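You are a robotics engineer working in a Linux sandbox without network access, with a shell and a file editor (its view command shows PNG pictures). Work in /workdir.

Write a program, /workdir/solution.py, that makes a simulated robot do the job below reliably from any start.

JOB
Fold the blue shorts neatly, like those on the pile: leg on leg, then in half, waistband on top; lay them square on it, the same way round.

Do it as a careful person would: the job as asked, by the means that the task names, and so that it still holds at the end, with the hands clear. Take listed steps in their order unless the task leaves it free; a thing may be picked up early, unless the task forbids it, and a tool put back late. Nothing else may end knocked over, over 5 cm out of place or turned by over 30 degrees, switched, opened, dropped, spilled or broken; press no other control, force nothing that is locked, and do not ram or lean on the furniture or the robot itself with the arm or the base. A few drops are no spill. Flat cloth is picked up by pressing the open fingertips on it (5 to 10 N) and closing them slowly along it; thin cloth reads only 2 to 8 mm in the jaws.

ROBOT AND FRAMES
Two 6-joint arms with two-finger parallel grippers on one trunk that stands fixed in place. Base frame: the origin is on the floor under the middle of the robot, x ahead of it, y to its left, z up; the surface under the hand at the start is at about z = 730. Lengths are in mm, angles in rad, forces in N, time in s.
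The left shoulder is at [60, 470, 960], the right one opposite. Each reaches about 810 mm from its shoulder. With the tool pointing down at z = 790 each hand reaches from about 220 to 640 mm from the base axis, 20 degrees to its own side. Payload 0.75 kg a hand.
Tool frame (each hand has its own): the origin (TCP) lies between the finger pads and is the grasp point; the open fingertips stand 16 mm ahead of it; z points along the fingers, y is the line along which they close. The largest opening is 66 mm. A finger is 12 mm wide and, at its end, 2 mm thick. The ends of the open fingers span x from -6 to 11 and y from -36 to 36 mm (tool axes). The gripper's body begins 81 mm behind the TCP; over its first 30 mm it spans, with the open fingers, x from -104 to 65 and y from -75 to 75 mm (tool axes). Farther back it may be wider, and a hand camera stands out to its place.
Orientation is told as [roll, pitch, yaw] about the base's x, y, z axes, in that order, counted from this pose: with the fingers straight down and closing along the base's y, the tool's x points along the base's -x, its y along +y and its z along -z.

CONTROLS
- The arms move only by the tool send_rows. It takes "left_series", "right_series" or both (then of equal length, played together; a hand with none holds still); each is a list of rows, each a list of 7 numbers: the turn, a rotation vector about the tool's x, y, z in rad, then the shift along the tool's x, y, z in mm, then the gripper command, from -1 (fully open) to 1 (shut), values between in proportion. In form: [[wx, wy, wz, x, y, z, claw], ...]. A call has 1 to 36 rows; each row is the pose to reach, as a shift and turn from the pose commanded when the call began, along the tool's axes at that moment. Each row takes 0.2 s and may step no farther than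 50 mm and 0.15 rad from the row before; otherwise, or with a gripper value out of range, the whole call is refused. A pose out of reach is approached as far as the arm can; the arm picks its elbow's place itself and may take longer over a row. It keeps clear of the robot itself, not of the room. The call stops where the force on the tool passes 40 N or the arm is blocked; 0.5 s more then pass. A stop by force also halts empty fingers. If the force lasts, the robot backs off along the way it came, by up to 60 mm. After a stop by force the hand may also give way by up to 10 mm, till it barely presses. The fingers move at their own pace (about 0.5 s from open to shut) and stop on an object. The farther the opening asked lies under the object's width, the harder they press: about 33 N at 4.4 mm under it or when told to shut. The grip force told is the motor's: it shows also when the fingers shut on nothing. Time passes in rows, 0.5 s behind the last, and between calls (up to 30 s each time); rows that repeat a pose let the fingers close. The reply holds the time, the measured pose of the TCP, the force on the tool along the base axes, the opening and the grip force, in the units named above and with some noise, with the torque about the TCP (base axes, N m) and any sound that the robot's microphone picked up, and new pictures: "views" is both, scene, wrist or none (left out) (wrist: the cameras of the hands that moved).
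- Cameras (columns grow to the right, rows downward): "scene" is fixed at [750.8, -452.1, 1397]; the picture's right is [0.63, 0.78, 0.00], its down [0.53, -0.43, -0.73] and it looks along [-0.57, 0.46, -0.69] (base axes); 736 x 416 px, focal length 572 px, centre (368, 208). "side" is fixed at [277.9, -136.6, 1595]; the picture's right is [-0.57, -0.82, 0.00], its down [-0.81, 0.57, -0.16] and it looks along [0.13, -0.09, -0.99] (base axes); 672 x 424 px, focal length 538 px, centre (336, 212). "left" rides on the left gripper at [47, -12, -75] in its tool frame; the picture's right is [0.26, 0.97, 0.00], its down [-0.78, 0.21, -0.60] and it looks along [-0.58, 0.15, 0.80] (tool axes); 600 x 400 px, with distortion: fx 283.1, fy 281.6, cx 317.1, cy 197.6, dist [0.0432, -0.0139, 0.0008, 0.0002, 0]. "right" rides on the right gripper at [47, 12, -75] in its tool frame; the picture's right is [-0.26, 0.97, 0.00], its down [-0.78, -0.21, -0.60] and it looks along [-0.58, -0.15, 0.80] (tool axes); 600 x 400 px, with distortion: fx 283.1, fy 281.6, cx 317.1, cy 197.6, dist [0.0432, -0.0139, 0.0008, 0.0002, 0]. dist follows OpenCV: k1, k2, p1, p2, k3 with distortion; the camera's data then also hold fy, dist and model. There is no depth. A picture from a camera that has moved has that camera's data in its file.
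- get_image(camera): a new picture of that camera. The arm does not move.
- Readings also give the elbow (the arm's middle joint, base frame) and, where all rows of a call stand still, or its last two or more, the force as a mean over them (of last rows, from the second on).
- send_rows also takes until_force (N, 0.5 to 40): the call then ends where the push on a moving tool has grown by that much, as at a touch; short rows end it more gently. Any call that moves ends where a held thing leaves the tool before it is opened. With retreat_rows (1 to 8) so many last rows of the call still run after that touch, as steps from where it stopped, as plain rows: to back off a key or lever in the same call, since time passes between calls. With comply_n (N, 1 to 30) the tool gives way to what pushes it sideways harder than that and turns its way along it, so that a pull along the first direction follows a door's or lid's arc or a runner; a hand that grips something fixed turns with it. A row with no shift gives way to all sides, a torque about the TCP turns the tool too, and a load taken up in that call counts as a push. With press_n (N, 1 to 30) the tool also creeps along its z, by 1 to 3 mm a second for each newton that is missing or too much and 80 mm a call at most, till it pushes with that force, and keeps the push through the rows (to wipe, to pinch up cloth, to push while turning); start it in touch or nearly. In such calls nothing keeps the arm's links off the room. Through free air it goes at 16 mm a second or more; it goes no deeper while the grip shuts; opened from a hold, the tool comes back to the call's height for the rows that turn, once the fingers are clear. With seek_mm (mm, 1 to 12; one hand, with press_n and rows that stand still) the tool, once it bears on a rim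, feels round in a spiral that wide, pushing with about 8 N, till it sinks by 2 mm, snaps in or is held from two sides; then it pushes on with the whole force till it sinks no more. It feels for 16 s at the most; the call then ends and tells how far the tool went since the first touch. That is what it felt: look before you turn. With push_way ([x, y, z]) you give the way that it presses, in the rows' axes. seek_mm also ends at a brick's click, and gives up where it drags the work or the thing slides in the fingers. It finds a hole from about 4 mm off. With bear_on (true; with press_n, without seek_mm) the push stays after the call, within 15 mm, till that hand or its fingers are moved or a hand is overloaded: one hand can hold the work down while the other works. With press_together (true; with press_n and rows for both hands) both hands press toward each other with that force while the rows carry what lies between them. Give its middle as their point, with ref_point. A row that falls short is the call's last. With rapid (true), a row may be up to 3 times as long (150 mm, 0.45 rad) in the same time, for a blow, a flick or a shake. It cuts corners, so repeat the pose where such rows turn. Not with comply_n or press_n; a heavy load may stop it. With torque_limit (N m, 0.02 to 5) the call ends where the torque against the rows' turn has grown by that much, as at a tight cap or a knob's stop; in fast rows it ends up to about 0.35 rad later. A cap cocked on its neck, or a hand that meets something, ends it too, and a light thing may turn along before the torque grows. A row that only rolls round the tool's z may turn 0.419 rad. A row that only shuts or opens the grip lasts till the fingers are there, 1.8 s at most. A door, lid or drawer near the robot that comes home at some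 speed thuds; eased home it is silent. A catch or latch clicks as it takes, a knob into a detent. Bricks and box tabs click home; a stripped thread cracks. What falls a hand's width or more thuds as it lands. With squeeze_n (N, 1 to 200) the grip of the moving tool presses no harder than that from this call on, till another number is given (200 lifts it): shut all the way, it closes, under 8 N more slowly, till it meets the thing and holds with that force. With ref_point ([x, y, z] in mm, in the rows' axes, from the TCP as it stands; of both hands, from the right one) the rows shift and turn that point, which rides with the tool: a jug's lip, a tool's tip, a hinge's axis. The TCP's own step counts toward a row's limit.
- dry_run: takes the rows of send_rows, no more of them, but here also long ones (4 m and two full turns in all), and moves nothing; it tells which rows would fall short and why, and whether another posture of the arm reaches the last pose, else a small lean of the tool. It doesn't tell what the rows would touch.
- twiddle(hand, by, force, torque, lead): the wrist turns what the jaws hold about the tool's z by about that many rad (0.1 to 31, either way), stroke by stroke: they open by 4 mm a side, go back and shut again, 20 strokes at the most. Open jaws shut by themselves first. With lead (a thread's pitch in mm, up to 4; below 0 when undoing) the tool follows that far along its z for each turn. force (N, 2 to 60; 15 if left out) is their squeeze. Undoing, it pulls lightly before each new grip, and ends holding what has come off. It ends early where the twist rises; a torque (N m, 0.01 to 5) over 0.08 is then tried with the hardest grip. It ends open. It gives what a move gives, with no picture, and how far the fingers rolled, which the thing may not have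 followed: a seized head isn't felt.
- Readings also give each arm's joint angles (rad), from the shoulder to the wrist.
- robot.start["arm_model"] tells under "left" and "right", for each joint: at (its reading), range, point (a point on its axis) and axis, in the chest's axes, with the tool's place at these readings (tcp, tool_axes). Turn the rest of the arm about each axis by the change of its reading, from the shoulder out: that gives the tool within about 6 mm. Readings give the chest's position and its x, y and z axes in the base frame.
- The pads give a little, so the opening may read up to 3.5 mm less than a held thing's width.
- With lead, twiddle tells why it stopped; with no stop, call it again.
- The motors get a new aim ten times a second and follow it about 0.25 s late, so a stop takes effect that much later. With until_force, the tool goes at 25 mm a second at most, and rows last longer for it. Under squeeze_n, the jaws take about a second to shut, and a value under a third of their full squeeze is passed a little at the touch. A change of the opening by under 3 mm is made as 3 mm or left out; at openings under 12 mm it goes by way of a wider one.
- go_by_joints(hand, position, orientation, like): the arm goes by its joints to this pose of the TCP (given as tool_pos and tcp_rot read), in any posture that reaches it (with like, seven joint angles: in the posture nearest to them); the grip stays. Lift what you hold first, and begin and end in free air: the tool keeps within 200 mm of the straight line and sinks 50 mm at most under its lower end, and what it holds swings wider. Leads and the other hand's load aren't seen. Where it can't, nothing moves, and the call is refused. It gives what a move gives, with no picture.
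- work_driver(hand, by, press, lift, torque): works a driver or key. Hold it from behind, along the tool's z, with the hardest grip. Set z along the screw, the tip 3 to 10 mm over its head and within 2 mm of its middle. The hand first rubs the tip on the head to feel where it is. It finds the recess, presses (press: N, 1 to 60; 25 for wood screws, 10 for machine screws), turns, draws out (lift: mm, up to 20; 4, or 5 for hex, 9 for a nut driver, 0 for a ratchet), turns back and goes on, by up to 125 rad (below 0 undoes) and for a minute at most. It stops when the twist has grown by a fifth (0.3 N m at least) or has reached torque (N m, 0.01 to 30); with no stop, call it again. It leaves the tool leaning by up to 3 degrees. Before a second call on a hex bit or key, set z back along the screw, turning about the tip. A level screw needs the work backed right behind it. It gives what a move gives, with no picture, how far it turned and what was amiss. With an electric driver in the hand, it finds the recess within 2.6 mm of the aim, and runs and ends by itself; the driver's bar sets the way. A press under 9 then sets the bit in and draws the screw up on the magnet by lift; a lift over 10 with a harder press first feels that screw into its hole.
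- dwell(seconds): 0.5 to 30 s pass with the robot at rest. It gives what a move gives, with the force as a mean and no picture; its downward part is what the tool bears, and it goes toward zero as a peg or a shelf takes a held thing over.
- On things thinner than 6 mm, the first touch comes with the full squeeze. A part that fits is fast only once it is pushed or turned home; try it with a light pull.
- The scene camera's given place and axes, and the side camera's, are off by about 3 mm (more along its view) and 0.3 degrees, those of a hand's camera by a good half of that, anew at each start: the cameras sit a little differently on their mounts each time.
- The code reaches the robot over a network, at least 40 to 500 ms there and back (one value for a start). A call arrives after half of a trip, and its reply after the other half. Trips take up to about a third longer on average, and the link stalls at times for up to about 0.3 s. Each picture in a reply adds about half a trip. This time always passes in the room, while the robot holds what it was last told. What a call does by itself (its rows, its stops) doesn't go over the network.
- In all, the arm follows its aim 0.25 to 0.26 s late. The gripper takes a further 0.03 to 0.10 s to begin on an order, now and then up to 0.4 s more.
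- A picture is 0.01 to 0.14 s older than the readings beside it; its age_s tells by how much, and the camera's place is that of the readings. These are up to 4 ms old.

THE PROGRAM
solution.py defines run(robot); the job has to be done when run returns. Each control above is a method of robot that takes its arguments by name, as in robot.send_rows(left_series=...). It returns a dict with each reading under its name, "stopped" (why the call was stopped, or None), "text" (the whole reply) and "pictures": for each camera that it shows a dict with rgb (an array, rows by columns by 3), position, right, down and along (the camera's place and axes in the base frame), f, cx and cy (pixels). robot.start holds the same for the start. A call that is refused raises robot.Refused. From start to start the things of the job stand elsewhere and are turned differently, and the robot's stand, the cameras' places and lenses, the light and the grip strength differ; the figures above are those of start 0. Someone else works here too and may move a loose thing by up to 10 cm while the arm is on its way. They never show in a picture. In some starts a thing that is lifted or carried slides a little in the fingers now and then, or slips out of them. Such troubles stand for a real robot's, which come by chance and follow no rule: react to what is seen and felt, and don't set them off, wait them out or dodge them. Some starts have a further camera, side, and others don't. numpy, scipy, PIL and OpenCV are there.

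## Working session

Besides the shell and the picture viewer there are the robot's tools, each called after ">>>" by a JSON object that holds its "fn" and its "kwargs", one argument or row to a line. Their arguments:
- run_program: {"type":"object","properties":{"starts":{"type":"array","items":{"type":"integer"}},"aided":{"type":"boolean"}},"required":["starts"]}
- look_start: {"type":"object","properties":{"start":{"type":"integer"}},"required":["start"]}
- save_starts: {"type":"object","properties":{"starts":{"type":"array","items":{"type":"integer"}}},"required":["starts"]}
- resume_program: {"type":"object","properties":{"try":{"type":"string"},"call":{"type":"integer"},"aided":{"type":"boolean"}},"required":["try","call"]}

Start 0 reads:
t: 0.0
left_tool_pos: [352.0, 42.2, 1004.4]
left_tcp_rot: [0.012, 0.007, -0.002]
left_force: [0.4, 0.6, 0.2]
left_torque: [-0.02, -0.01, -0.01]
left_grip_width: 65.9
left_gripper_force: 0.0
left_joint angles: [0.972, 0.621, 0.0, 0.833, 0.0, 1.702, 0.97]
left_elbow: [186.0, 286.0, 1169.0]
right_tool_pos: [484.7, -349.9, 984.8]
right_tcp_rot: [-0.002, 0.012, -0.001]
right_force: [-0.6, 0.4, 0.2]
right_torque: [-0.03, 0.01, 0.01]
right_grip_width: 65.9
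right_gripper_force: 0.0
right_joint angles: [0.274, 0.305, 0.0, 1.412, 0.002, 1.436, 0.274]
right_elbow: [201.1, -429.9, 1227.8]
chest position: [0.2, 0.2, 960.0]
chest axes: [[1.0, 0.0, 0.0], [0.0, 1.0, 0.0], [0.0, 0.0, 1.0]]
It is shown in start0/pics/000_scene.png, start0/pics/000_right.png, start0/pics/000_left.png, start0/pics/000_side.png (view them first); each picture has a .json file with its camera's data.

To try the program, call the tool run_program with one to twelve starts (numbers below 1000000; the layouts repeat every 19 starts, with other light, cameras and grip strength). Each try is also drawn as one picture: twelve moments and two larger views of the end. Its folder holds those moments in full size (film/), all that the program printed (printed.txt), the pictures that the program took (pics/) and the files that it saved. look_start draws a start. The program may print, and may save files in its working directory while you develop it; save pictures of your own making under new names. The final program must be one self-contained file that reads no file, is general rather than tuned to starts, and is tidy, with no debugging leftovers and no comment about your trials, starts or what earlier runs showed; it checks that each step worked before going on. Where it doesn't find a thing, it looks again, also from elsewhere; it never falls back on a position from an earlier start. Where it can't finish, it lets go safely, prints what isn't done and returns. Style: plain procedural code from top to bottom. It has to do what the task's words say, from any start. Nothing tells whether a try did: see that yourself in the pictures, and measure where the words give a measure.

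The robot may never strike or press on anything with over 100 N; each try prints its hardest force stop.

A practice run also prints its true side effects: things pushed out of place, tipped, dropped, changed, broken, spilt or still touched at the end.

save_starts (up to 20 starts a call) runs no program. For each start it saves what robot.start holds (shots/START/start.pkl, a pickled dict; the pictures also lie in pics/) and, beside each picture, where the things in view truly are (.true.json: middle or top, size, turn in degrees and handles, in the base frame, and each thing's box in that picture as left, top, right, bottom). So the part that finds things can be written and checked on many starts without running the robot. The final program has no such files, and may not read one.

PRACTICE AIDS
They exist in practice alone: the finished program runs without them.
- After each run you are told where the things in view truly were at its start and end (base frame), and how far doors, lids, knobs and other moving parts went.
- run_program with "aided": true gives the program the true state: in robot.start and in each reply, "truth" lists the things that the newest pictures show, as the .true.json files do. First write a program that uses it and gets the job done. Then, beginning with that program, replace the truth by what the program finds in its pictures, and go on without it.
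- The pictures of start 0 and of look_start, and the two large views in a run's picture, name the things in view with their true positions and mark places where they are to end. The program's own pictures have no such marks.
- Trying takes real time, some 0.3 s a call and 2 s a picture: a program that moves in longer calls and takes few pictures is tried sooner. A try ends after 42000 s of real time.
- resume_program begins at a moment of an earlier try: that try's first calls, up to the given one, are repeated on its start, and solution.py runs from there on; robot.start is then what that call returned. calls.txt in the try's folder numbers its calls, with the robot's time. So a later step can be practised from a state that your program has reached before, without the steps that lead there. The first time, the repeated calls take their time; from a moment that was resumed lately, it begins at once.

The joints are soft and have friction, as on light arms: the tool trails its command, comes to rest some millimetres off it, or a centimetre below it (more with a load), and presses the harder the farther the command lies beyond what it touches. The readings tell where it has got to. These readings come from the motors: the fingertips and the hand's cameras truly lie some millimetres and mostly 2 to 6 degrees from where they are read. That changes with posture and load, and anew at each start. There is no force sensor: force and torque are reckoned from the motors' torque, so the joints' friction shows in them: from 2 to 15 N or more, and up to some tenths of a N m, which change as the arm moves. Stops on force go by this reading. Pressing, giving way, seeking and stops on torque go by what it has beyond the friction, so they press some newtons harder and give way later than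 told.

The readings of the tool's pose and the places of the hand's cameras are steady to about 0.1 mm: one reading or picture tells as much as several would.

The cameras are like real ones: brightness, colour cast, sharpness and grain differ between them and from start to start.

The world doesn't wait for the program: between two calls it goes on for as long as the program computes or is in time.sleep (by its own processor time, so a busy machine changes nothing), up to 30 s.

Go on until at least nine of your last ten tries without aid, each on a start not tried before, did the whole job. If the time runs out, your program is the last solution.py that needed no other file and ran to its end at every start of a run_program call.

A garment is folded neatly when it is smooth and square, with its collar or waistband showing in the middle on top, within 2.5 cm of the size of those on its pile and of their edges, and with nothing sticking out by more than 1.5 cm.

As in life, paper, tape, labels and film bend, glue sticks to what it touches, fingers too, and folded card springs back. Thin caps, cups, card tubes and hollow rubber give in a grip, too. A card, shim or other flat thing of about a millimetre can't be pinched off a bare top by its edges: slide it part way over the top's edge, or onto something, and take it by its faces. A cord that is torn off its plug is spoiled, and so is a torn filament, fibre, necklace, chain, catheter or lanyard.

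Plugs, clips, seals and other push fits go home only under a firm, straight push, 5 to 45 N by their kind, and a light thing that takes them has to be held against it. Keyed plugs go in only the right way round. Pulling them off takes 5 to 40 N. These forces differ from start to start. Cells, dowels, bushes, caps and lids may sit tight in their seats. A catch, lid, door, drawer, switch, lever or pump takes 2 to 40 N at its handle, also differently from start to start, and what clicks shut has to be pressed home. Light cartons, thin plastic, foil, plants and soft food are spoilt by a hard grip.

```bash
cd /workdir; ls -laR . | head -50; for f in start0/pics/*.json; do echo $f; cat $f; echo; done; nproc; free -g; python3 -V; python3 -c "import cv2, scipy, numpy; print(cv2.__version__, scipy.__version__, numpy.__version__)"
```

```text
.:
total 16
drwxr-xr-x  4 agent agent 4096 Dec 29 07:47 .
drwxr-xr-x 22 root  root  4096 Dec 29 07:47 ..
drwxr-xr-x  2 agent agent 4096 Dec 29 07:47 pics
drwxr-xr-x  3 agent agent 4096 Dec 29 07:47 start0

./pics:
total 8
drwxr-xr-x 2 agent agent 4096 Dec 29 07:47 .
drwxr-xr-x 4 agent agent 4096 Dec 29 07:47 ..

./start0:
total 12
drwxr-xr-x 3 agent agent 4096 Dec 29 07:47 .
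drwxr-xr-x 4 agent agent 4096 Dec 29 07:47 ..
drwxr-xr-x 2 agent agent 4096 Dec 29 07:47 pics

./start0/pics:
total 1452
drwxr-xr-x 2 agent agent   4096 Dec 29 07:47 .
drwxr-xr-x 3 agent agent   4096 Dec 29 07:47 ..
-rw-r--r-- 1 agent agent    273 Jan  1  1970 000_left.json
-rw-r--r-- 1 agent agent 256623 Jan  1  1970 000_left.png
-rw-r--r-- 1 agent agent    277 Jan  1  1970 000_right.json
-rw-r--r-- 1 agent agent 303687 Jan  1  1970 000_right.png
-rw-r--r-- 1 agent agent    196 Jan  1  1970 000_scene.json
-rw-r--r-- 1 agent agent 488087 Jan  1  1970 000_scene.png
-rw-r--r-- 1 agent agent    198 Jan  1  1970 000_side.json
-rw-r--r-- 1 agent agent 403512 Jan  1  1970 000_side.png
start0/pics/000_left.json
{"position": [305.3, 28.5, 1080.1], "right": [-0.2542, 0.9671, 0.0137], "down": [0.7797, 0.1966, 0.5944], "along": [0.5721, 0.1619, -0.8041], "f": 283.1, "cx": 317.1, "cy": 197.6, "fy": 281.6, "dist": [0.0432, -0.0139, 0.0008, 0.0002, 0], "model": "radial", "age_s": 0.023}
start0/pics/000_right.json
{"position": [438.3, -338.0, 1060.3], "right": [0.2566, 0.9665, -0.0039], "down": [0.7822, -0.2053, 0.5882], "along": [0.5677, -0.1541, -0.8087], "f": 283.1, "cx": 317.1, "cy": 197.6, "fy": 281.6, "dist": [0.0432, -0.0139, 0.0008, 0.0002, 0], "model": "radial", "age_s": 0.034}
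start0/pics/000_scene.json
{"position": [750.8, -452.1, 1397.0], "right": [0.6281, 0.7781, 0.0], "down": [0.5331, -0.4304, -0.7284], "along": [-0.5668, 0.4575, -0.6852], "f": 571.5, "cx": 368.0, "cy": 208.0, "age_s": 0.077}
start0/pics/000_side.json
{"position": [277.9, -136.6, 1595.0], "right": [-0.5727, -0.8198, 0.0], "down": [-0.8094, 0.5654, -0.1585], "along": [0.1299, -0.0908, -0.9874], "f": 538.5, "cx": 336.0, "cy": 212.0, "age_s": 0.081}
2
               total        used        free      shared  buff/cache   available
Mem:               3           0           3           0           0           3
Swap:              0           0           0
Python 3.13.15
4.12.0 1.16.1 2.3.5
```

View /workdir/start0/pics/000_scene.png

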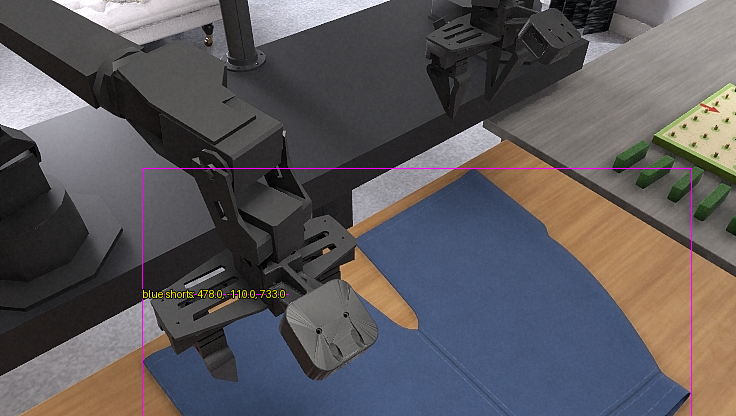

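View /workdir/start0/pics/000_side.png

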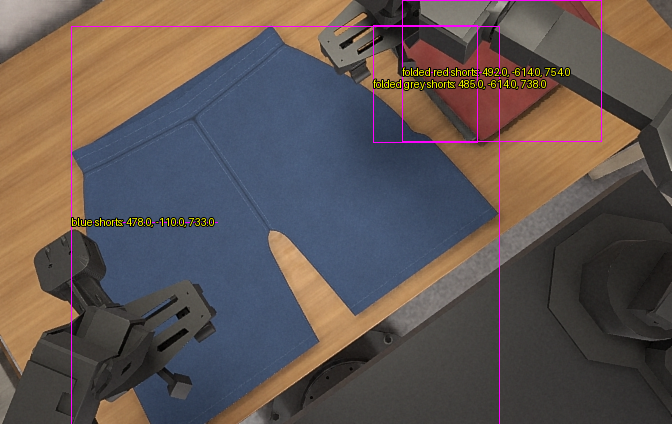

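View /workdir/start0/pics/000_left.png

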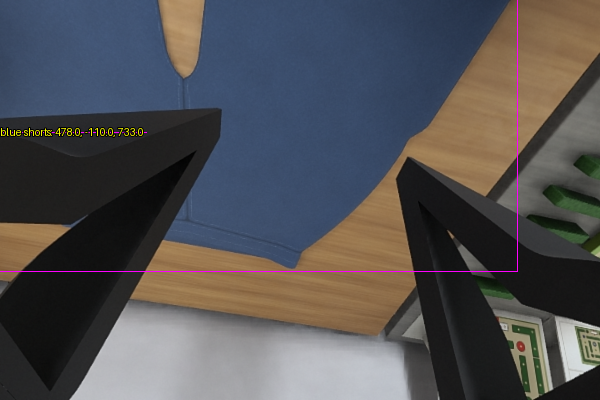

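View /workdir/start0/pics/000_right.png

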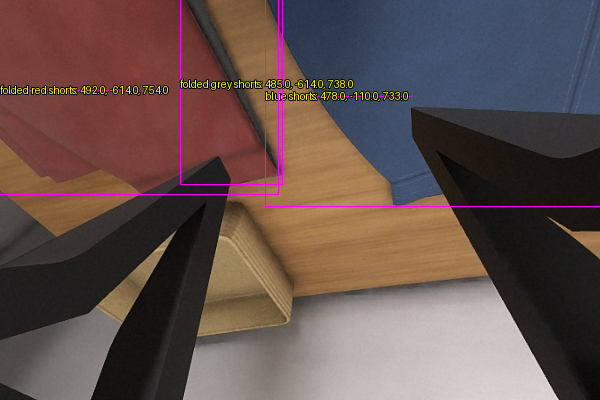

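>>> {"fn": "save_starts", "kwargs": {
  "starts": [0,1,2,3,4,5,6,7,8,9,10,11,12,13,14,15,16,17,18]
}}

```text
shots/0: start.pkl, pics/000_scene.true.json, pics/000_right.true.json, pics/000_left.true.json, pics/000_side.true.json
shots/1: start.pkl, pics/000_scene.true.json, pics/000_right.true.json, pics/000_left.true.json, pics/000_side.true.json
shots/2: start.pkl, pics/000_scene.true.json, pics/000_right.true.json, pics/000_left.true.json, pics/000_side.true.json
shots/3: start.pkl, pics/000_scene.true.json, pics/000_right.true.json, pics/000_left.true.json, pics/000_side.true.json
shots/4: start.pkl, pics/000_scene.true.json, pics/000_right.true.json, pics/000_left.true.json, pics/000_side.true.json
shots/5: start.pkl, pics/000_scene.true.json, pics/000_right.true.json, pics/000_left.true.json, pics/000_side.true.json
shots/6: start.pkl, pics/000_scene.true.json, pics/000_right.true.json, pics/000_left.true.json, pics/000_side.true.json
shots/7: start.pkl, pics/000_scene.true.json, pics/000_right.true.json, pics/000_left.true.json, pics/000_side.true.json
shots/8: start.pkl, pics/000_scene.true.json, pics/000_right.true.json, pics/000_left.true.json, pics/000_side.true.json
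shots/9: start.pkl, pics/000_scene.true.json, pics/000_right.true.json, pics/000_left.true.json, pics/000_side.true.json
shots/10: start.pkl, pics/000_scene.true.json, pics/000_right.true.json, pics/000_left.true.json, pics/000_side.true.json
shots/11: start.pkl, pics/000_scene.true.json, pics/000_right.true.json, pics/000_left.true.json, pics/000_side.true.json
shots/12: start.pkl, pics/000_scene.true.json, pics/000_right.true.json, pics/000_left.true.json, pics/000_side.true.json
shots/13: start.pkl, pics/000_scene.true.json, pics/000_right.true.json, pics/000_left.true.json, pics/000_side.true.json
shots/14: start.pkl, pics/000_scene.true.json, pics/000_right.true.json, pics/000_left.true.json, pics/000_side.true.json
shots/15: start.pkl, pics/000_scene.true.json, pics/000_right.true.json, pics/000_left.true.json, pics/000_side.true.json
shots/16: start.pkl, pics/000_scene.true.json, pics/000_right.true.json, pics/000_left.true.json, pics/000_side.true.json
shots/17: start.pkl, pics/000_scene.true.json, pics/000_right.true.json, pics/000_left.true.json, pics/000_side.true.json
shots/18: start.pkl, pics/000_scene.true.json, pics/000_right.true.json, pics/000_left.true.json, pics/000_side.true.json
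```

```bash
cd /workdir; ls -R shots/0; cat shots/0/pics/*.true.json; python3 -c "
import pickle, pprint
s=pickle.load(open('shots/0/start.pkl','rb'))
for k,v in s.items():
    if k=='pictures':
        for c,p in v.items(): print(c,{a:(b if a!='rgb' else b.shape) for a,b in p.items()})
    else: print(k,':',v)
"
```

```text
shots/0:
pics
start.pkl

shots/0/pics:
000_left.json
000_left.png
000_left.true.json
000_right.json
000_right.png
000_right.true.json
000_scene.json
000_scene.png
000_scene.true.json
000_side.json
000_side.png
000_side.true.json
{"time_s": 0.0, "things": [{"name": "blue shorts", "centre": [478.0, -110.0, 733.0], "corners": [[240.0, 207.0, 736.0], [240.0, -427.0, 736.0], [720.0, -308.0, 737.0], [719.0, 85.0, 740.0]], "top_z": 748.0, "own_corners": [[240.0, 207.0, 736.0], [240.0, -427.0, 736.0], [720.0, -308.0, 737.0], [719.0, 85.0, 740.0]], "lies_open": 1.0, "neck": [720.0, -110.0, 732.0], "box": [-2, -12, 517, 271]}, {"name": "folded red shorts", "centre": [492.0, -614.0, 754.0], "size": [317.0, 278.0, 16.0], "yaw": -86.0, "tilt": 0, "foot_top_z": [746.0, 762.0]}, {"name": "folded grey shorts", "centre": [485.0, -614.0, 738.0], "size": [317.0, 278.0, 16.0], "yaw": -89.0, "tilt": 0, "foot_top_z": [727.0, 748.0]}]}{"time_s": 0.0, "things": [{"name": "blue shorts", "centre": [478.0, -110.0, 733.0], "corners": [[240.0, 207.0, 736.0], [240.0, -427.0, 736.0], [720.0, -308.0, 737.0], [719.0, 85.0, 740.0]], "top_z": 748.0, "own_corners": [[240.0, 207.0, 736.0], [240.0, -427.0, 736.0], [720.0, -308.0, 737.0], [719.0, 85.0, 740.0]], "lies_open": 1.0, "neck": [720.0, -110.0, 732.0], "box": [265, -12, 637, 206]}, {"name": "folded red shorts", "centre": [492.0, -614.0, 754.0], "size": [317.0, 278.0, 16.0], "yaw": -86.0, "tilt": 0, "foot_top_z": [746.0, 762.0],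 "box": [-2, -12, 278, 194]}, {"name": "folded grey shorts", "centre": [485.0, -614.0, 738.0], "size": [317.0, 278.0, 16.0], "yaw": -89.0, "tilt": 0, "foot_top_z": [727.0, 748.0], "box": [180, -10, 282, 184]}]}{"time_s": 0.0, "things": [{"name": "blue shorts", "centre": [478.0, -110.0, 733.0], "corners": [[240.0, 207.0, 736.0], [240.0, -427.0, 736.0], [720.0, -308.0, 737.0], [719.0, 85.0, 740.0]], "top_z": 748.0, "own_corners": [[240.0, 207.0, 736.0], [240.0, -427.0, 736.0], [720.0, -308.0, 737.0], [719.0, 85.0, 740.0]], "lies_open": 1.0, "neck": [720.0, -110.0, 732.0], "box": [142, 168, 691, 416]}, {"name": "folded red shorts", "centre": [492.0, -614.0, 754.0], "size": [317.0, 278.0, 16.0], "yaw": -86.0, "tilt": 0, "foot_top_z": [746.0, 762.0]}, {"name": "folded grey shorts", "centre": [485.0, -614.0, 738.0], "size": [317.0, 278.0, 16.0], "yaw": -89.0, "tilt": 0, "foot_top_z": [727.0, 748.0]}]}{"time_s": 0.0, "things": [{"name": "blue shorts", "centre": [478.0, -110.0, 733.0], "corners": [[240.0, 207.0, 736.0], [240.0, -427.0, 736.0], [720.0, -308.0, 737.0], [719.0, 85.0, 740.0]], "top_z": 748.0, "own_corners": [[240.0, 207.0, 736.0], [240.0, -427.0, 736.0], [720.0, -308.0, 737.0], [719.0, 85.0, 740.0]], "lies_open": 1.0, "neck": [720.0, -110.0, 732.0], "box": [71, 26, 499, 424]}, {"name": "folded red shorts", "centre": [492.0, -614.0, 754.0], "size": [317.0, 278.0, 16.0], "yaw": -86.0, "tilt": 0, "foot_top_z": [746.0, 762.0], "box": [402, 0, 601, 141]}, {"name": "folded grey shorts", "centre": [485.0, -614.0, 738.0], "size": [317.0, 278.0, 16.0], "yaw": -89.0, "tilt": 0, "foot_top_z": [727.0, 748.0], "box": [373, 25, 477, 142]}]}stopped : None
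text : t: 0.0
left_tool_pos: [352.0, 42.2, 1004.4]
left_tcp_rot: [0.012, 0.007, -0.002]
left_force: [0.4, 0.6, 0.2]
left_torque: [-0.02, -0.01, -0.01]
left_grip_width: 65.9
left_gripper_force: 0.0
left_joint angles: [0.972, 0.621, 0.0, 0.833, 0.0, 1.702, 0.97]
left_elbow: [186.0, 286.0, 1169.0]
right_tool_pos: [484.7, -349.9, 984.8]
right_tcp_rot: [-0.002, 0.012, -0.001]
right_force: [-0.6, 0.4, 0.2]
right_torque: [-0.03, 0.01, 0.01]
right_grip_width: 65.9
right_gripper_force: 0.0
right_joint angles: [0.274, 0.305, 0.0, 1.412, 0.002, 1.436, 0.274]
right_elbow: [201.1, -429.9, 1227.8]
chest position: [0.2, 0.2, 960.0]
chest axes: [[1.0, 0.0, 0.0], [0.0, 1.0, 0.0], [0.0, 0.0, 1.0]]
t : 0.0
left_tool_pos : [352.0, 42.2, 1004.4]
left_tcp_rot : [0.012, 0.007, -0.002]
left_force : [0.4, 0.6, 0.2]
left_torque : [-0.02, -0.01, -0.01]
left_grip_width : 65.9
left_gripper_force : 0.0
left_joint angles : [0.972, 0.621, 0.0, 0.833, 0.0, 1.702, 0.97]
left_elbow : [186.0, 286.0, 1169.0]
right_tool_pos : [484.7, -349.9, 984.8]
right_tcp_rot : [-0.002, 0.012, -0.001]
right_force : [-0.6, 0.4, 0.2]
right_torque : [-0.03, 0.01, 0.01]
right_grip_width : 65.9
right_gripper_force : 0.0
right_joint angles : [0.274, 0.305, 0.0, 1.412, 0.002, 1.436, 0.274]
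right_elbow : [201.1, -429.9, 1227.8]
chest position : [0.2, 0.2, 960.0]
chest axes : [[1.0, 0.0, 0.0], [0.0, 1.0, 0.0], [0.0, 0.0, 1.0]]
scene {'position': array([ 750.8, -452.1, 1397. ]), 'right': array([0.6281, 0.7781, 0.    ]), 'down': array([ 0.5331, -0.4304, -0.7284]), 'along': array([-0.5668,  0.4575, -0.6852]), 'f': 571.5, 'cx': 368.0, 'cy': 208.0, 'age_s': 0.077, 'rgb': (416, 736, 3)}
right {'position': array([ 438.3, -338. , 1060.3]), 'right': array([ 0.2566,  0.9665, -0.0039]), 'down': array([ 0.7822, -0.2053,  0.5882]), 'along': array([ 0.5677, -0.1541, -0.8087]), 'f': 283.1, 'cx': 317.1, 'cy': 197.6, 'fy': 281.6, 'dist': array([ 0.0432, -0.0139,  0.0008,  0.0002,  0.    ]), 'model': 'radial', 'age_s': 0.034, 'rgb': (400, 600, 3)}
left {'position': array([ 305.3,   28.5, 1080.1]), 'right': array([-0.2542,  0.9671,  0.0137]), 'down': array([0.7797, 0.1966, 0.5944]), 'along': array([ 0.5721,  0.1619, -0.8041]), 'f': 283.1, 'cx': 317.1, 'cy': 197.6, 'fy': 281.6, 'dist': array([ 0.0432, -0.0139,  0.0008,  0.0002,  0.    ]), 'model': 'radial', 'age_s': 0.023, 'rgb': (400, 600, 3)}
side {'position': array([ 277.9, -136.6, 1595. ]), 'right': array([-0.5727, -0.8198,  0.    ]), 'down': array([-0.8094,  0.5654, -0.1585]), 'along': array([ 0.1299, -0.0908, -0.9874]), 'f': 538.5, 'cx': 336.0, 'cy': 212.0, 'age_s': 0.081, 'rgb': (424, 672, 3)}
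arm_model : {'left': {'at': [0.9725, 0.62099, 0.0, 0.83322, -0.00035, 1.70152, 0.96988], 'range': [[-3.05433, 3.05433], [-1.81514, 1.22173], [0.0, 0.0], [0.03491, 3.10669], [-3.05433, 3.05433], [-1.8326, 2.19911], [-3.05433, 3.05433]], 'point': [[60.0, 470.0, -48.0], [60.0, 470.0, 0.0], [60.0, 470.0, 0.0], [185.6, 285.8, 209.3], [297.5, 121.6, 232.6], [353.4, 39.5, 244.2], [352.6, 40.8, 139.5]], 'axis': [[0.0, 0.0, -1.0], [0.8263, 0.5632, 0.0], [0.0, 0.0, 0.0], [0.8263, 0.5632, 0.0], [-0.5594, 0.8207, -0.1163], [0.8263, 0.5633, 0.0003], [0.0077, -0.0119, 0.9999]], 'slides': [False, False, False, False, False, False, False], 'tcp': [351.9, 41.9, 44.5], 'tool_axes': [[-1.0, 0.0017, 0.0069], [0.0018, 0.9999, 0.0119], [-0.0069, 0.0119, -0.9999]]}, 'right': {'at': [0.27454, 0.30526, 0.0, 1.41197, 0.00175, 1.43693, 0.27437], 'range': [[-3.05433, 3.05433], [-1.81514, 1.22173], [0.0, 0.0], [0.03491, 3.10669], [-3.05433, 3.05433], [-1.8326, 2.19911], [-3.05433, 3.05433]], 'point': [[60.0, -470.0, -48.1], [60.0, -470.0, 0.0], [60.0, -470.0, 0.0], [201.5, -430.2, 268.2], [391.9, -376.5, 239.0], [487.1, -349.7, 224.4], [485.8, -349.9, 119.7]], 'axis': [[0.0, 0.0, 1.0], [-0.2711, 0.9625, 0.0], [0.0, 0.0, 0.0], [-0.2711, 0.9625, 0.0], [0.9522, 0.2682, -0.146], [-0.2709, 0.9626, 0.0017], [-0.0127, -0.0018, -0.9999]], 'slides': [False, False, False, False, False, False, False], 'tcp': [484.7, -350.0, 24.7], 'tool_axes': [[-0.9999, 0.0008, 0.0119], [0.0008, 1.0, -0.0018], [-0.0119, -0.0018, -0.9999]]}}
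```

```bash
cd /workdir; python3 -c "
import pickle, json, glob, numpy as np
for i in range(19):
    s=pickle.load(open(f'shots/{i}/start.pkl','rb'))
    print('---',i, list(s['pictures']), s['left_tool_pos'], s['right_tool_pos'], s['chest position'])
    for c in ('scene','side'):
        if c in s['pictures']:
            p=s['pictures'][c]; print('  ',c,p['position'],p['along'],p['f'],p['rgb'].shape)
    seen={}
    for f in glob.glob(f'shots/{i}/pics/*.true.json'):
        for t in json.load(open(f)):
            t.pop('box',None)
            seen[t['name']]=t
    for t in seen.values(): print('    ',t)
"
```

```text
--- 0 ['scene', 'right', 'left', 'side'] [352.0, 42.2, 1004.4] [484.7, -349.9, 984.8] [0.2, 0.2, 960.0]
   scene [ 750.8 -452.1 1397. ] [-0.5668  0.4575 -0.6852] 571.5 (416, 736, 3)
   side [ 277.9 -136.6 1595. ] [ 0.1299 -0.0908 -0.9874] 538.5 (424, 672, 3)Traceback (most recent call last):
  File "<string>", line 12, in <module>
    t.pop('box',None)
    ^^^^^
AttributeError: 'str' object has no attribute 'pop'
```

```bash
cd /workdir; python3 -c "
import pickle, json, glob, numpy as np
for i in range(19):
    s=pickle.load(open(f'shots/{i}/start.pkl','rb'))
    print('---',i, list(s['pictures']), s['left_tool_pos'], s['right_tool_pos'], s['chest position'], s['arm_model']['left']['point'][1])
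    for c in ('scene','side'):
        if c in s['pictures']:
            p=s['pictures'][c]; print('  ',c,p['position'],p['along'],p['f'],p['rgb'].shape)
    seen={}
    for f in glob.glob(f'shots/{i}/pics/*.true.json'):
        for t in json.load(open(f))['things']:
            t.pop('box',None); t.pop('own_corners',None)
            seen[t['name']]=t
    for t in seen.values(): print('    ',*t.values())
"
python3 -c "
import cv2, numpy as np, os
for c in ('scene','side'):
    ims=[]
    for i in range(19):
        f=f'/workdir/shots/{i}/pics/000_{c}.png'
        if os.path.exists(f):
            im=cv2.resize(cv2.imread(f),(480,290),interpolation=cv2.INTER_AREA); cv2.putText(im,str(i),(5,25),0,0.8,(0,255,255),2); ims.append(im)
    while len(ims)%4: ims.append(np.zeros_like(ims[0]))
    cv2.imwrite(f'/workdir/pics/all_{c}.png',np.vstack([np.hstack(ims[k:k+4]) for k in range(0,len(ims),4)]))
"
```

```text
--- 0 ['scene', 'right', 'left', 'side'] [352.0, 42.2, 1004.4] [484.7, -349.9, 984.8] [0.2, 0.2, 960.0] [60.0, 470.0, 0.0]
   scene [ 750.8 -452.1 1397. ] [-0.5668  0.4575 -0.6852] 571.5 (416, 736, 3)
   side [ 277.9 -136.6 1595. ] [ 0.1299 -0.0908 -0.9874] 538.5 (424, 672, 3)
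     blue shorts [478.0, -110.0, 733.0] [[240.0, 207.0, 736.0], [240.0, -427.0, 736.0], [720.0, -308.0, 737.0], [719.0, 85.0, 740.0]] 748.0 1.0 [720.0, -110.0, 732.0]
     folded red shorts [492.0, -614.0, 754.0] [317.0, 278.0, 16.0] -86.0 0 [746.0, 762.0]
     folded grey shorts [485.0, -614.0, 738.0] [317.0, 278.0, 16.0] -89.0 0 [727.0, 748.0]
--- 1 ['scene', 'right', 'left', 'side'] [343.6, 239.2, 1040.9] [281.8, -67.9, 1028.9] [0.0, 0.1, 960.0] [60.0, 470.0, 0.0]
   scene [-137.   411.6 1332.3] [ 0.6642 -0.5222 -0.5349] 571.5 (416, 736, 3)
   side [ 352.8   36.3 1578.8] [-0.1524  0.0014 -0.9883] 582.5 (424, 672, 3)
     blue shorts [420.0, 82.0, 733.0] [[181.0, 398.0, 737.0], [183.0, -236.0, 736.0], [662.0, -115.0, 737.0], [660.0, 277.0, 741.0]] 748.0 1.0 [662.0, 83.0, 732.0]
--- 2 ['scene', 'right', 'left', 'side'] [286.5, 45.9, 1050.9] [452.7, -303.5, 980.7] [0.1, -0.2, 959.9] [60.0, 470.0, 0.0]
   scene [ 352.5  378.2 1355.5] [-0.0737 -0.7527 -0.6542] 571.5 (416, 736, 3)
   side [  68.9 -165.4 1539. ] [ 0.4361  0.0729 -0.8969] 582.5 (424, 672, 3)
     blue shorts [428.0, -110.0, 733.0] [[190.0, 207.0, 736.0], [190.0, -427.0, 736.0], [670.0, -308.0, 737.0], [669.0, 85.0, 740.0]] 748.0 1.0 [670.0, -110.0, 732.0]
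     folded red shorts [383.0, -641.0, 754.0] [317.0, 278.0, 16.0] -90.0 0 [746.0, 762.0]
     folded grey shorts [375.0, -642.0, 738.0] [317.0, 278.0, 16.0] -93.0 0 [727.0, 748.0]
--- 3 ['scene', 'right', 'left', 'side'] [335.4, 113.9, 1013.9] [358.3, -215.6, 1040.0] [0.1, -0.1, 959.9] [60.0, 470.0, 0.0]
   scene [ 771.3  173.8 1331.7] [-0.678  -0.3395 -0.652 ] 571.5 (416, 736, 3)
   side [ 142.2  -50.2 1557. ] [ 0.3008 -0.0049 -0.9537] 582.5 (424, 672, 3)
     blue shorts [428.0, -60.0, 733.0] [[190.0, 257.0, 736.0], [190.0, -377.0, 736.0], [670.0, -258.0, 737.0], [669.0, 135.0, 740.0]] 748.0 1.0 [670.0, -60.0, 732.0]
     folded red shorts [404.0, -567.0, 754.0] [317.0, 278.0, 16.0] -91.0 0 [746.0, 762.0]
--- 4 ['scene', 'right', 'left', 'side'] [383.1, 168.0, 968.1] [399.6, -122.9, 969.1] [0.2, 0.0, 960.1] [60.0, 470.0, 0.0]
   scene [ 637.9 -430.8 1264.9] [-0.4779  0.6877 -0.5465] 571.5 (416, 736, 3)
   side [ 179.7   20.9 1561.5] [ 2.372e-01  5.000e-04 -9.715e-01] 582.5 (424, 672, 3)
     blue shorts [428.0, 40.0, 733.0] [[190.0, 357.0, 736.0], [190.0, -277.0, 736.0], [670.0, -158.0, 737.0], [669.0, 235.0, 740.0]] 748.0 1.0 [670.0, 40.0, 732.0]
     folded red shorts [373.0, -480.0, 754.0] [317.0, 278.0, 16.0] -88.0 0 [746.0, 762.0]
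     folded grey shorts [366.0, -481.0, 738.0] [317.0, 278.0, 16.0] -90.0 0 [727.0, 748.0]
--- 5 ['scene', 'right', 'left', 'side'] [335.6, 113.3, 997.5] [370.4, -194.5, 1027.8] [0.1, -0.2, 959.8] [60.0, 470.0, 0.0]
   scene [ 722.3  102.6 1445.8] [-0.5394 -0.2596 -0.801 ] 571.5 (416, 736, 3)
   side [ 162.8 -149.5 1574.8] [ 0.2469  0.2416 -0.9385] 582.5 (424, 672, 3)
     blue shorts [446.0, 57.0, 733.0] [[210.0, 375.0, 737.0], [207.0, -259.0, 736.0], [686.0, -143.0, 737.0], [688.0, 250.0, 741.0]] 749.0 1.0 [688.0, 56.0, 732.0]
     folded red shorts [383.0, -555.0, 754.0] [317.0, 278.0, 16.0] -91.0 0 [746.0, 762.0]
     folded grey shorts [375.0, -555.0, 738.0] [317.0, 278.0, 16.0] -93.0 0 [727.0, 748.0]
--- 6 ['scene', 'right', 'left', 'side'] [340.1, 99.8, 980.3] [371.9, -254.3, 1049.6] [0.2, 0.0, 960.0] [60.0, 470.0, 0.0]
   scene [ 778.  -387.2 1295.2] [-0.683   0.4464 -0.5782] 571.5 (416, 736, 3)
   side [ 127.    88.8 1546.9] [ 0.3428 -0.2476 -0.9062] 582.5 (424, 672, 3)
     blue shorts [428.0, -60.0, 733.0] [[190.0, 257.0, 736.0], [190.0, -377.0, 736.0], [670.0, -258.0, 737.0], [669.0, 135.0, 740.0]] 748.0 1.0 [670.0, -60.0, 732.0]
     folded red shorts [362.0, -573.0, 754.0] [317.0, 278.0, 16.0] -90.0 0 [746.0, 762.0]
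     folded grey shorts [354.0, -574.0, 738.0] [317.0, 278.0, 16.0] -93.0 0 [727.0, 748.0]
--- 7 ['scene', 'right', 'left', 'side'] [345.7, 78.3, 1005.3] [404.2, -264.8, 980.5] [-0.0, 0.0, 960.1] [60.0, 470.0, 0.0]
   scene [ 695.  -375.7 1366.1] [-0.5643  0.469  -0.6794] 571.5 (416, 736, 3)
   side [ 146.8 -132.7 1553.7] [ 0.3134  0.06   -0.9477] 582.5 (424, 672, 3)
     blue shorts [428.0, -60.0, 733.0] [[190.0, 257.0, 736.0], [190.0, -377.0, 736.0], [670.0, -258.0, 737.0], [669.0, 135.0, 740.0]] 748.0 1.0 [670.0, -60.0, 732.0]
     folded red shorts [412.0, -569.0, 754.0] [317.0, 278.0, 16.0] -100.0 0 [746.0, 762.0]
     folded grey shorts [408.0, -561.0, 738.0] [317.0, 278.0, 16.0] -102.0 0 [727.0, 748.0]
--- 8 ['scene', 'right', 'left', 'side'] [320.4, 151.5, 1021.3] [374.7, -185.7, 999.3] [-0.2, -0.1, 959.8] [60.0, 470.0, 0.0]
   scene [ 709.9 -337.7 1321.8] [-0.593   0.493  -0.6366] 571.5 (416, 736, 3)
   side [  99.7 -165.2 1522.1] [ 0.3995  0.2365 -0.8857] 582.5 (424, 672, 3)
     blue shorts [428.0, -10.0, 733.0] [[190.0, 307.0, 736.0], [190.0, -327.0, 736.0], [670.0, -208.0, 737.0], [669.0, 185.0, 740.0]] 748.0 1.0 [670.0, -10.0, 732.0]
     folded red shorts [382.0, -509.0, 754.0] [317.0, 278.0, 16.0] -86.0 0 [746.0, 762.0]
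     folded grey shorts [375.0, -509.0, 738.0] [317.0, 278.0, 16.0] -89.0 0 [727.0, 748.0]
--- 9 ['scene', 'right', 'left', 'side'] [307.2, 177.0, 1064.7] [272.0, -101.1, 1061.0] [-0.0, 0.1, 960.0] [60.0, 470.0, 0.0]
   scene [ 774.9  737.6 1471.2] [-0.4561 -0.7016 -0.5475] 571.5 (416, 736, 3)
   side [  78.5   -6.5 1531.4] [ 0.4075  0.0793 -0.9097] 582.5 (424, 672, 3)
     blue shorts [428.0, 40.0, 733.0] [[190.0, 357.0, 736.0], [190.0, -277.0, 736.0], [670.0, -158.0, 737.0], [669.0, 235.0, 740.0]] 748.0 1.0 [670.0, 40.0, 732.0]
--- 10 ['scene', 'right', 'left', 'side'] [385.0, 243.8, 968.3] [326.2, -138.8, 1051.0] [0.2, -0.2, 959.9] [60.0, 470.0, 0.0]
   scene [ 735.5   -7.9 1444.8] [-0.6168  0.0809 -0.7829] 571.5 (416, 736, 3)
   side [  71.3    2.3 1557.1] [ 0.4051  0.044  -0.9132] 582.5 (424, 672, 3)
     blue shorts [428.0, 40.0, 733.0] [[190.0, 357.0, 736.0], [190.0, -277.0, 736.0], [670.0, -158.0, 737.0], [669.0, 235.0, 740.0]] 748.0 1.0 [670.0, 40.0, 732.0]
     short hedge [511.0, 592.0, 746.0] [81.0, 18.0, 32.0] -88.0 0 [730.0, 762.0]
--- 11 ['scene', 'right', 'left', 'side'] [387.6, 157.2, 960.7] [317.6, -157.3, 1039.4] [-0.0, -0.0, 960.2] [60.0, 470.0, 0.0]
   scene [ 761.9  205.2 1343.3] [-0.6475 -0.3653 -0.6689] 571.5 (416, 736, 3)
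   side [ 105.1   44.1 1541. ] [ 0.3662 -0.0813 -0.927 ] 582.5 (424, 672, 3)
     blue shorts [428.0, -10.0, 733.0] [[190.0, 307.0, 736.0], [190.0, -327.0, 736.0], [670.0, -208.0, 737.0], [669.0, 185.0, 740.0]] 748.0 1.0 [670.0, -10.0, 732.0]
     short hedge [407.0, 540.0, 746.0] [81.0, 18.0, 32.0] -93.0 0 [730.0, 762.0]
--- 12 ['scene', 'right', 'left', 'side'] [338.9, 103.4, 995.2] [343.3, -239.0, 1061.1] [-0.0, 0.3, 960.1] [60.0, 470.0, 0.0]
   scene [ 801.2  228.7 1321. ] [-0.6688 -0.4163 -0.616 ] 571.5 (416, 736, 3)
   side [ 208.   -13.8 1568.2] [ 0.2139 -0.1664 -0.9626] 582.5 (424, 672, 3)
     blue shorts [478.0, -60.0, 733.0] [[240.0, 257.0, 736.0], [240.0, -377.0, 736.0], [720.0, -258.0, 737.0], [719.0, 135.0, 740.0]] 748.0 1.0 [720.0, -60.0, 732.0]
--- 13 ['scene', 'right', 'left', 'side'] [289.4, 19.8, 1045.9] [379.9, -276.1, 1044.5] [-0.0, 0.0, 960.0] [60.0, 470.0, 0.0]
   scene [ 718.7  279.2 1245.7] [-0.6009 -0.595  -0.5337] 571.5 (416, 736, 3)
   side [ 256.4  -61.2 1569.4] [ 0.1513 -0.1082 -0.9826] 534.5 (424, 672, 3)
     blue shorts [428.0, -110.0, 733.0] [[190.0, 207.0, 736.0], [190.0, -427.0, 736.0], [670.0, -308.0, 737.0], [669.0, 85.0, 740.0]] 748.0 1.0 [670.0, -110.0, 732.0]
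--- 14 ['scene', 'right', 'left', 'side'] [353.5, 27.6, 1027.8] [414.6, -368.7, 1030.6] [0.1, -0.1, 959.9] [60.0, 470.0, 0.0]
   scene [ 765.9 -275.6 1466.3] [-0.5965  0.1418 -0.79  ] 571.5 (416, 736, 3)
   side [ 434.4  -93.6 1948.2] [-0.0748  0.028  -0.9968] 582.5 (424, 672, 3)
     blue shorts [497.0, -59.0, 733.0] [[246.0, -365.0, 737.0], [730.0, -268.0, 737.0], [746.0, 125.0, 741.0], [273.0, 268.0, 737.0]] 749.0 1.0 [739.0, -69.0, 732.0]
     folded red shorts [451.0, -621.0, 754.0] [317.0, 278.0, 16.0] -98.0 0 [746.0, 762.0]
     folded grey shorts [445.0, -614.0, 738.0] [317.0, 278.0, 16.0] -100.0 0 [727.0, 748.0]
--- 15 ['scene', 'right', 'left', 'side'] [289.4, 20.0, 1034.7] [404.2, -370.2, 975.1] [0.0, 0.0, 960.0] [60.0, 470.0, 0.0]
   scene [ 741.8 -589.5 1233.4] [-0.615   0.6324 -0.4711] 571.5 (416, 736, 3)
   side [ 488.8 -106.  1560.9] [-0.2728  0.0932 -0.9575] 582.5 (424, 672, 3)
     blue shorts [428.0, -110.0, 733.0] [[190.0, 207.0, 736.0], [190.0, -427.0, 736.0], [670.0, -308.0, 737.0], [669.0, 85.0, 740.0]] 748.0 1.0 [670.0, -110.0, 732.0]
     folded red shorts [398.0, -656.0, 754.0] [317.0, 278.0, 16.0] -91.0 0 [746.0, 762.0]
     folded grey shorts [389.0, -656.0, 738.0] [317.0, 278.0, 16.0] -93.0 0 [727.0, 748.0]
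--- 16 ['scene', 'right', 'left', 'side'] [348.7, 63.4, 1015.6] [345.9, -234.9, 1042.4] [-0.0, 0.0, 959.8] [60.0, 470.0, 0.0]
   scene [ -53.9 -291.7 1426.5] [ 0.6504  0.3139 -0.6918] 571.5 (416, 736, 3)
   side [ 566.6  -59.9 1887.2] [-0.2652 -0.0222 -0.9639] 582.5 (424, 672, 3)
     blue shorts [428.0, -110.0, 733.0] [[190.0, 207.0, 736.0], [190.0, -427.0, 736.0], [670.0, -308.0, 737.0], [669.0, 85.0, 740.0]] 748.0 1.0 [670.0, -110.0, 732.0]
--- 17 ['scene', 'right', 'left', 'side'] [352.9, 224.5, 1035.6] [343.0, -87.6, 992.2] [-0.1, -0.0, 960.0] [60.0, 470.0, 0.0]
   scene [ 771.1  201.8 1363.1] [-0.695  -0.1995 -0.6908] 571.5 (416, 736, 3)
   side [  93.2   81.8 1539.6] [ 0.3875 -0.0147 -0.9217] 582.5 (424, 672, 3)
     blue shorts [428.0, 40.0, 733.0] [[190.0, 357.0, 736.0], [190.0, -277.0, 736.0], [670.0, -158.0, 737.0], [669.0, 235.0, 740.0]] 748.0 1.0 [670.0, 40.0, 732.0]
--- 18 ['scene', 'right', 'left', 'side'] [347.5, 71.0, 1034.2] [351.1, -227.3, 1005.4] [0.1, -0.2, 960.2] [60.0, 470.0, 0.0]
   scene [ 745.6  330.2 1248.2] [-0.601  -0.575  -0.5552] 571.5 (416, 736, 3)
   side [ 137.4  -35.2 1568.1] [ 0.2956 -0.056  -0.9537] 582.5 (424, 672, 3)
     blue shorts [451.0, -1.0, 733.0] [[192.0, -301.0, 736.0], [678.0, -216.0, 737.0], [705.0, 176.0, 741.0], [236.0, 332.0, 736.0]] 749.0 1.0 [692.0, -18.0, 732.0]
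     folded red shorts [396.0, -591.0, 754.0] [317.0, 278.0, 16.0] -100.0 0 [746.0, 762.0]
     folded grey shorts [392.0, -582.0, 738.0] [317.0, 278.0, 16.0] -103.0 0 [727.0, 748.0]
```

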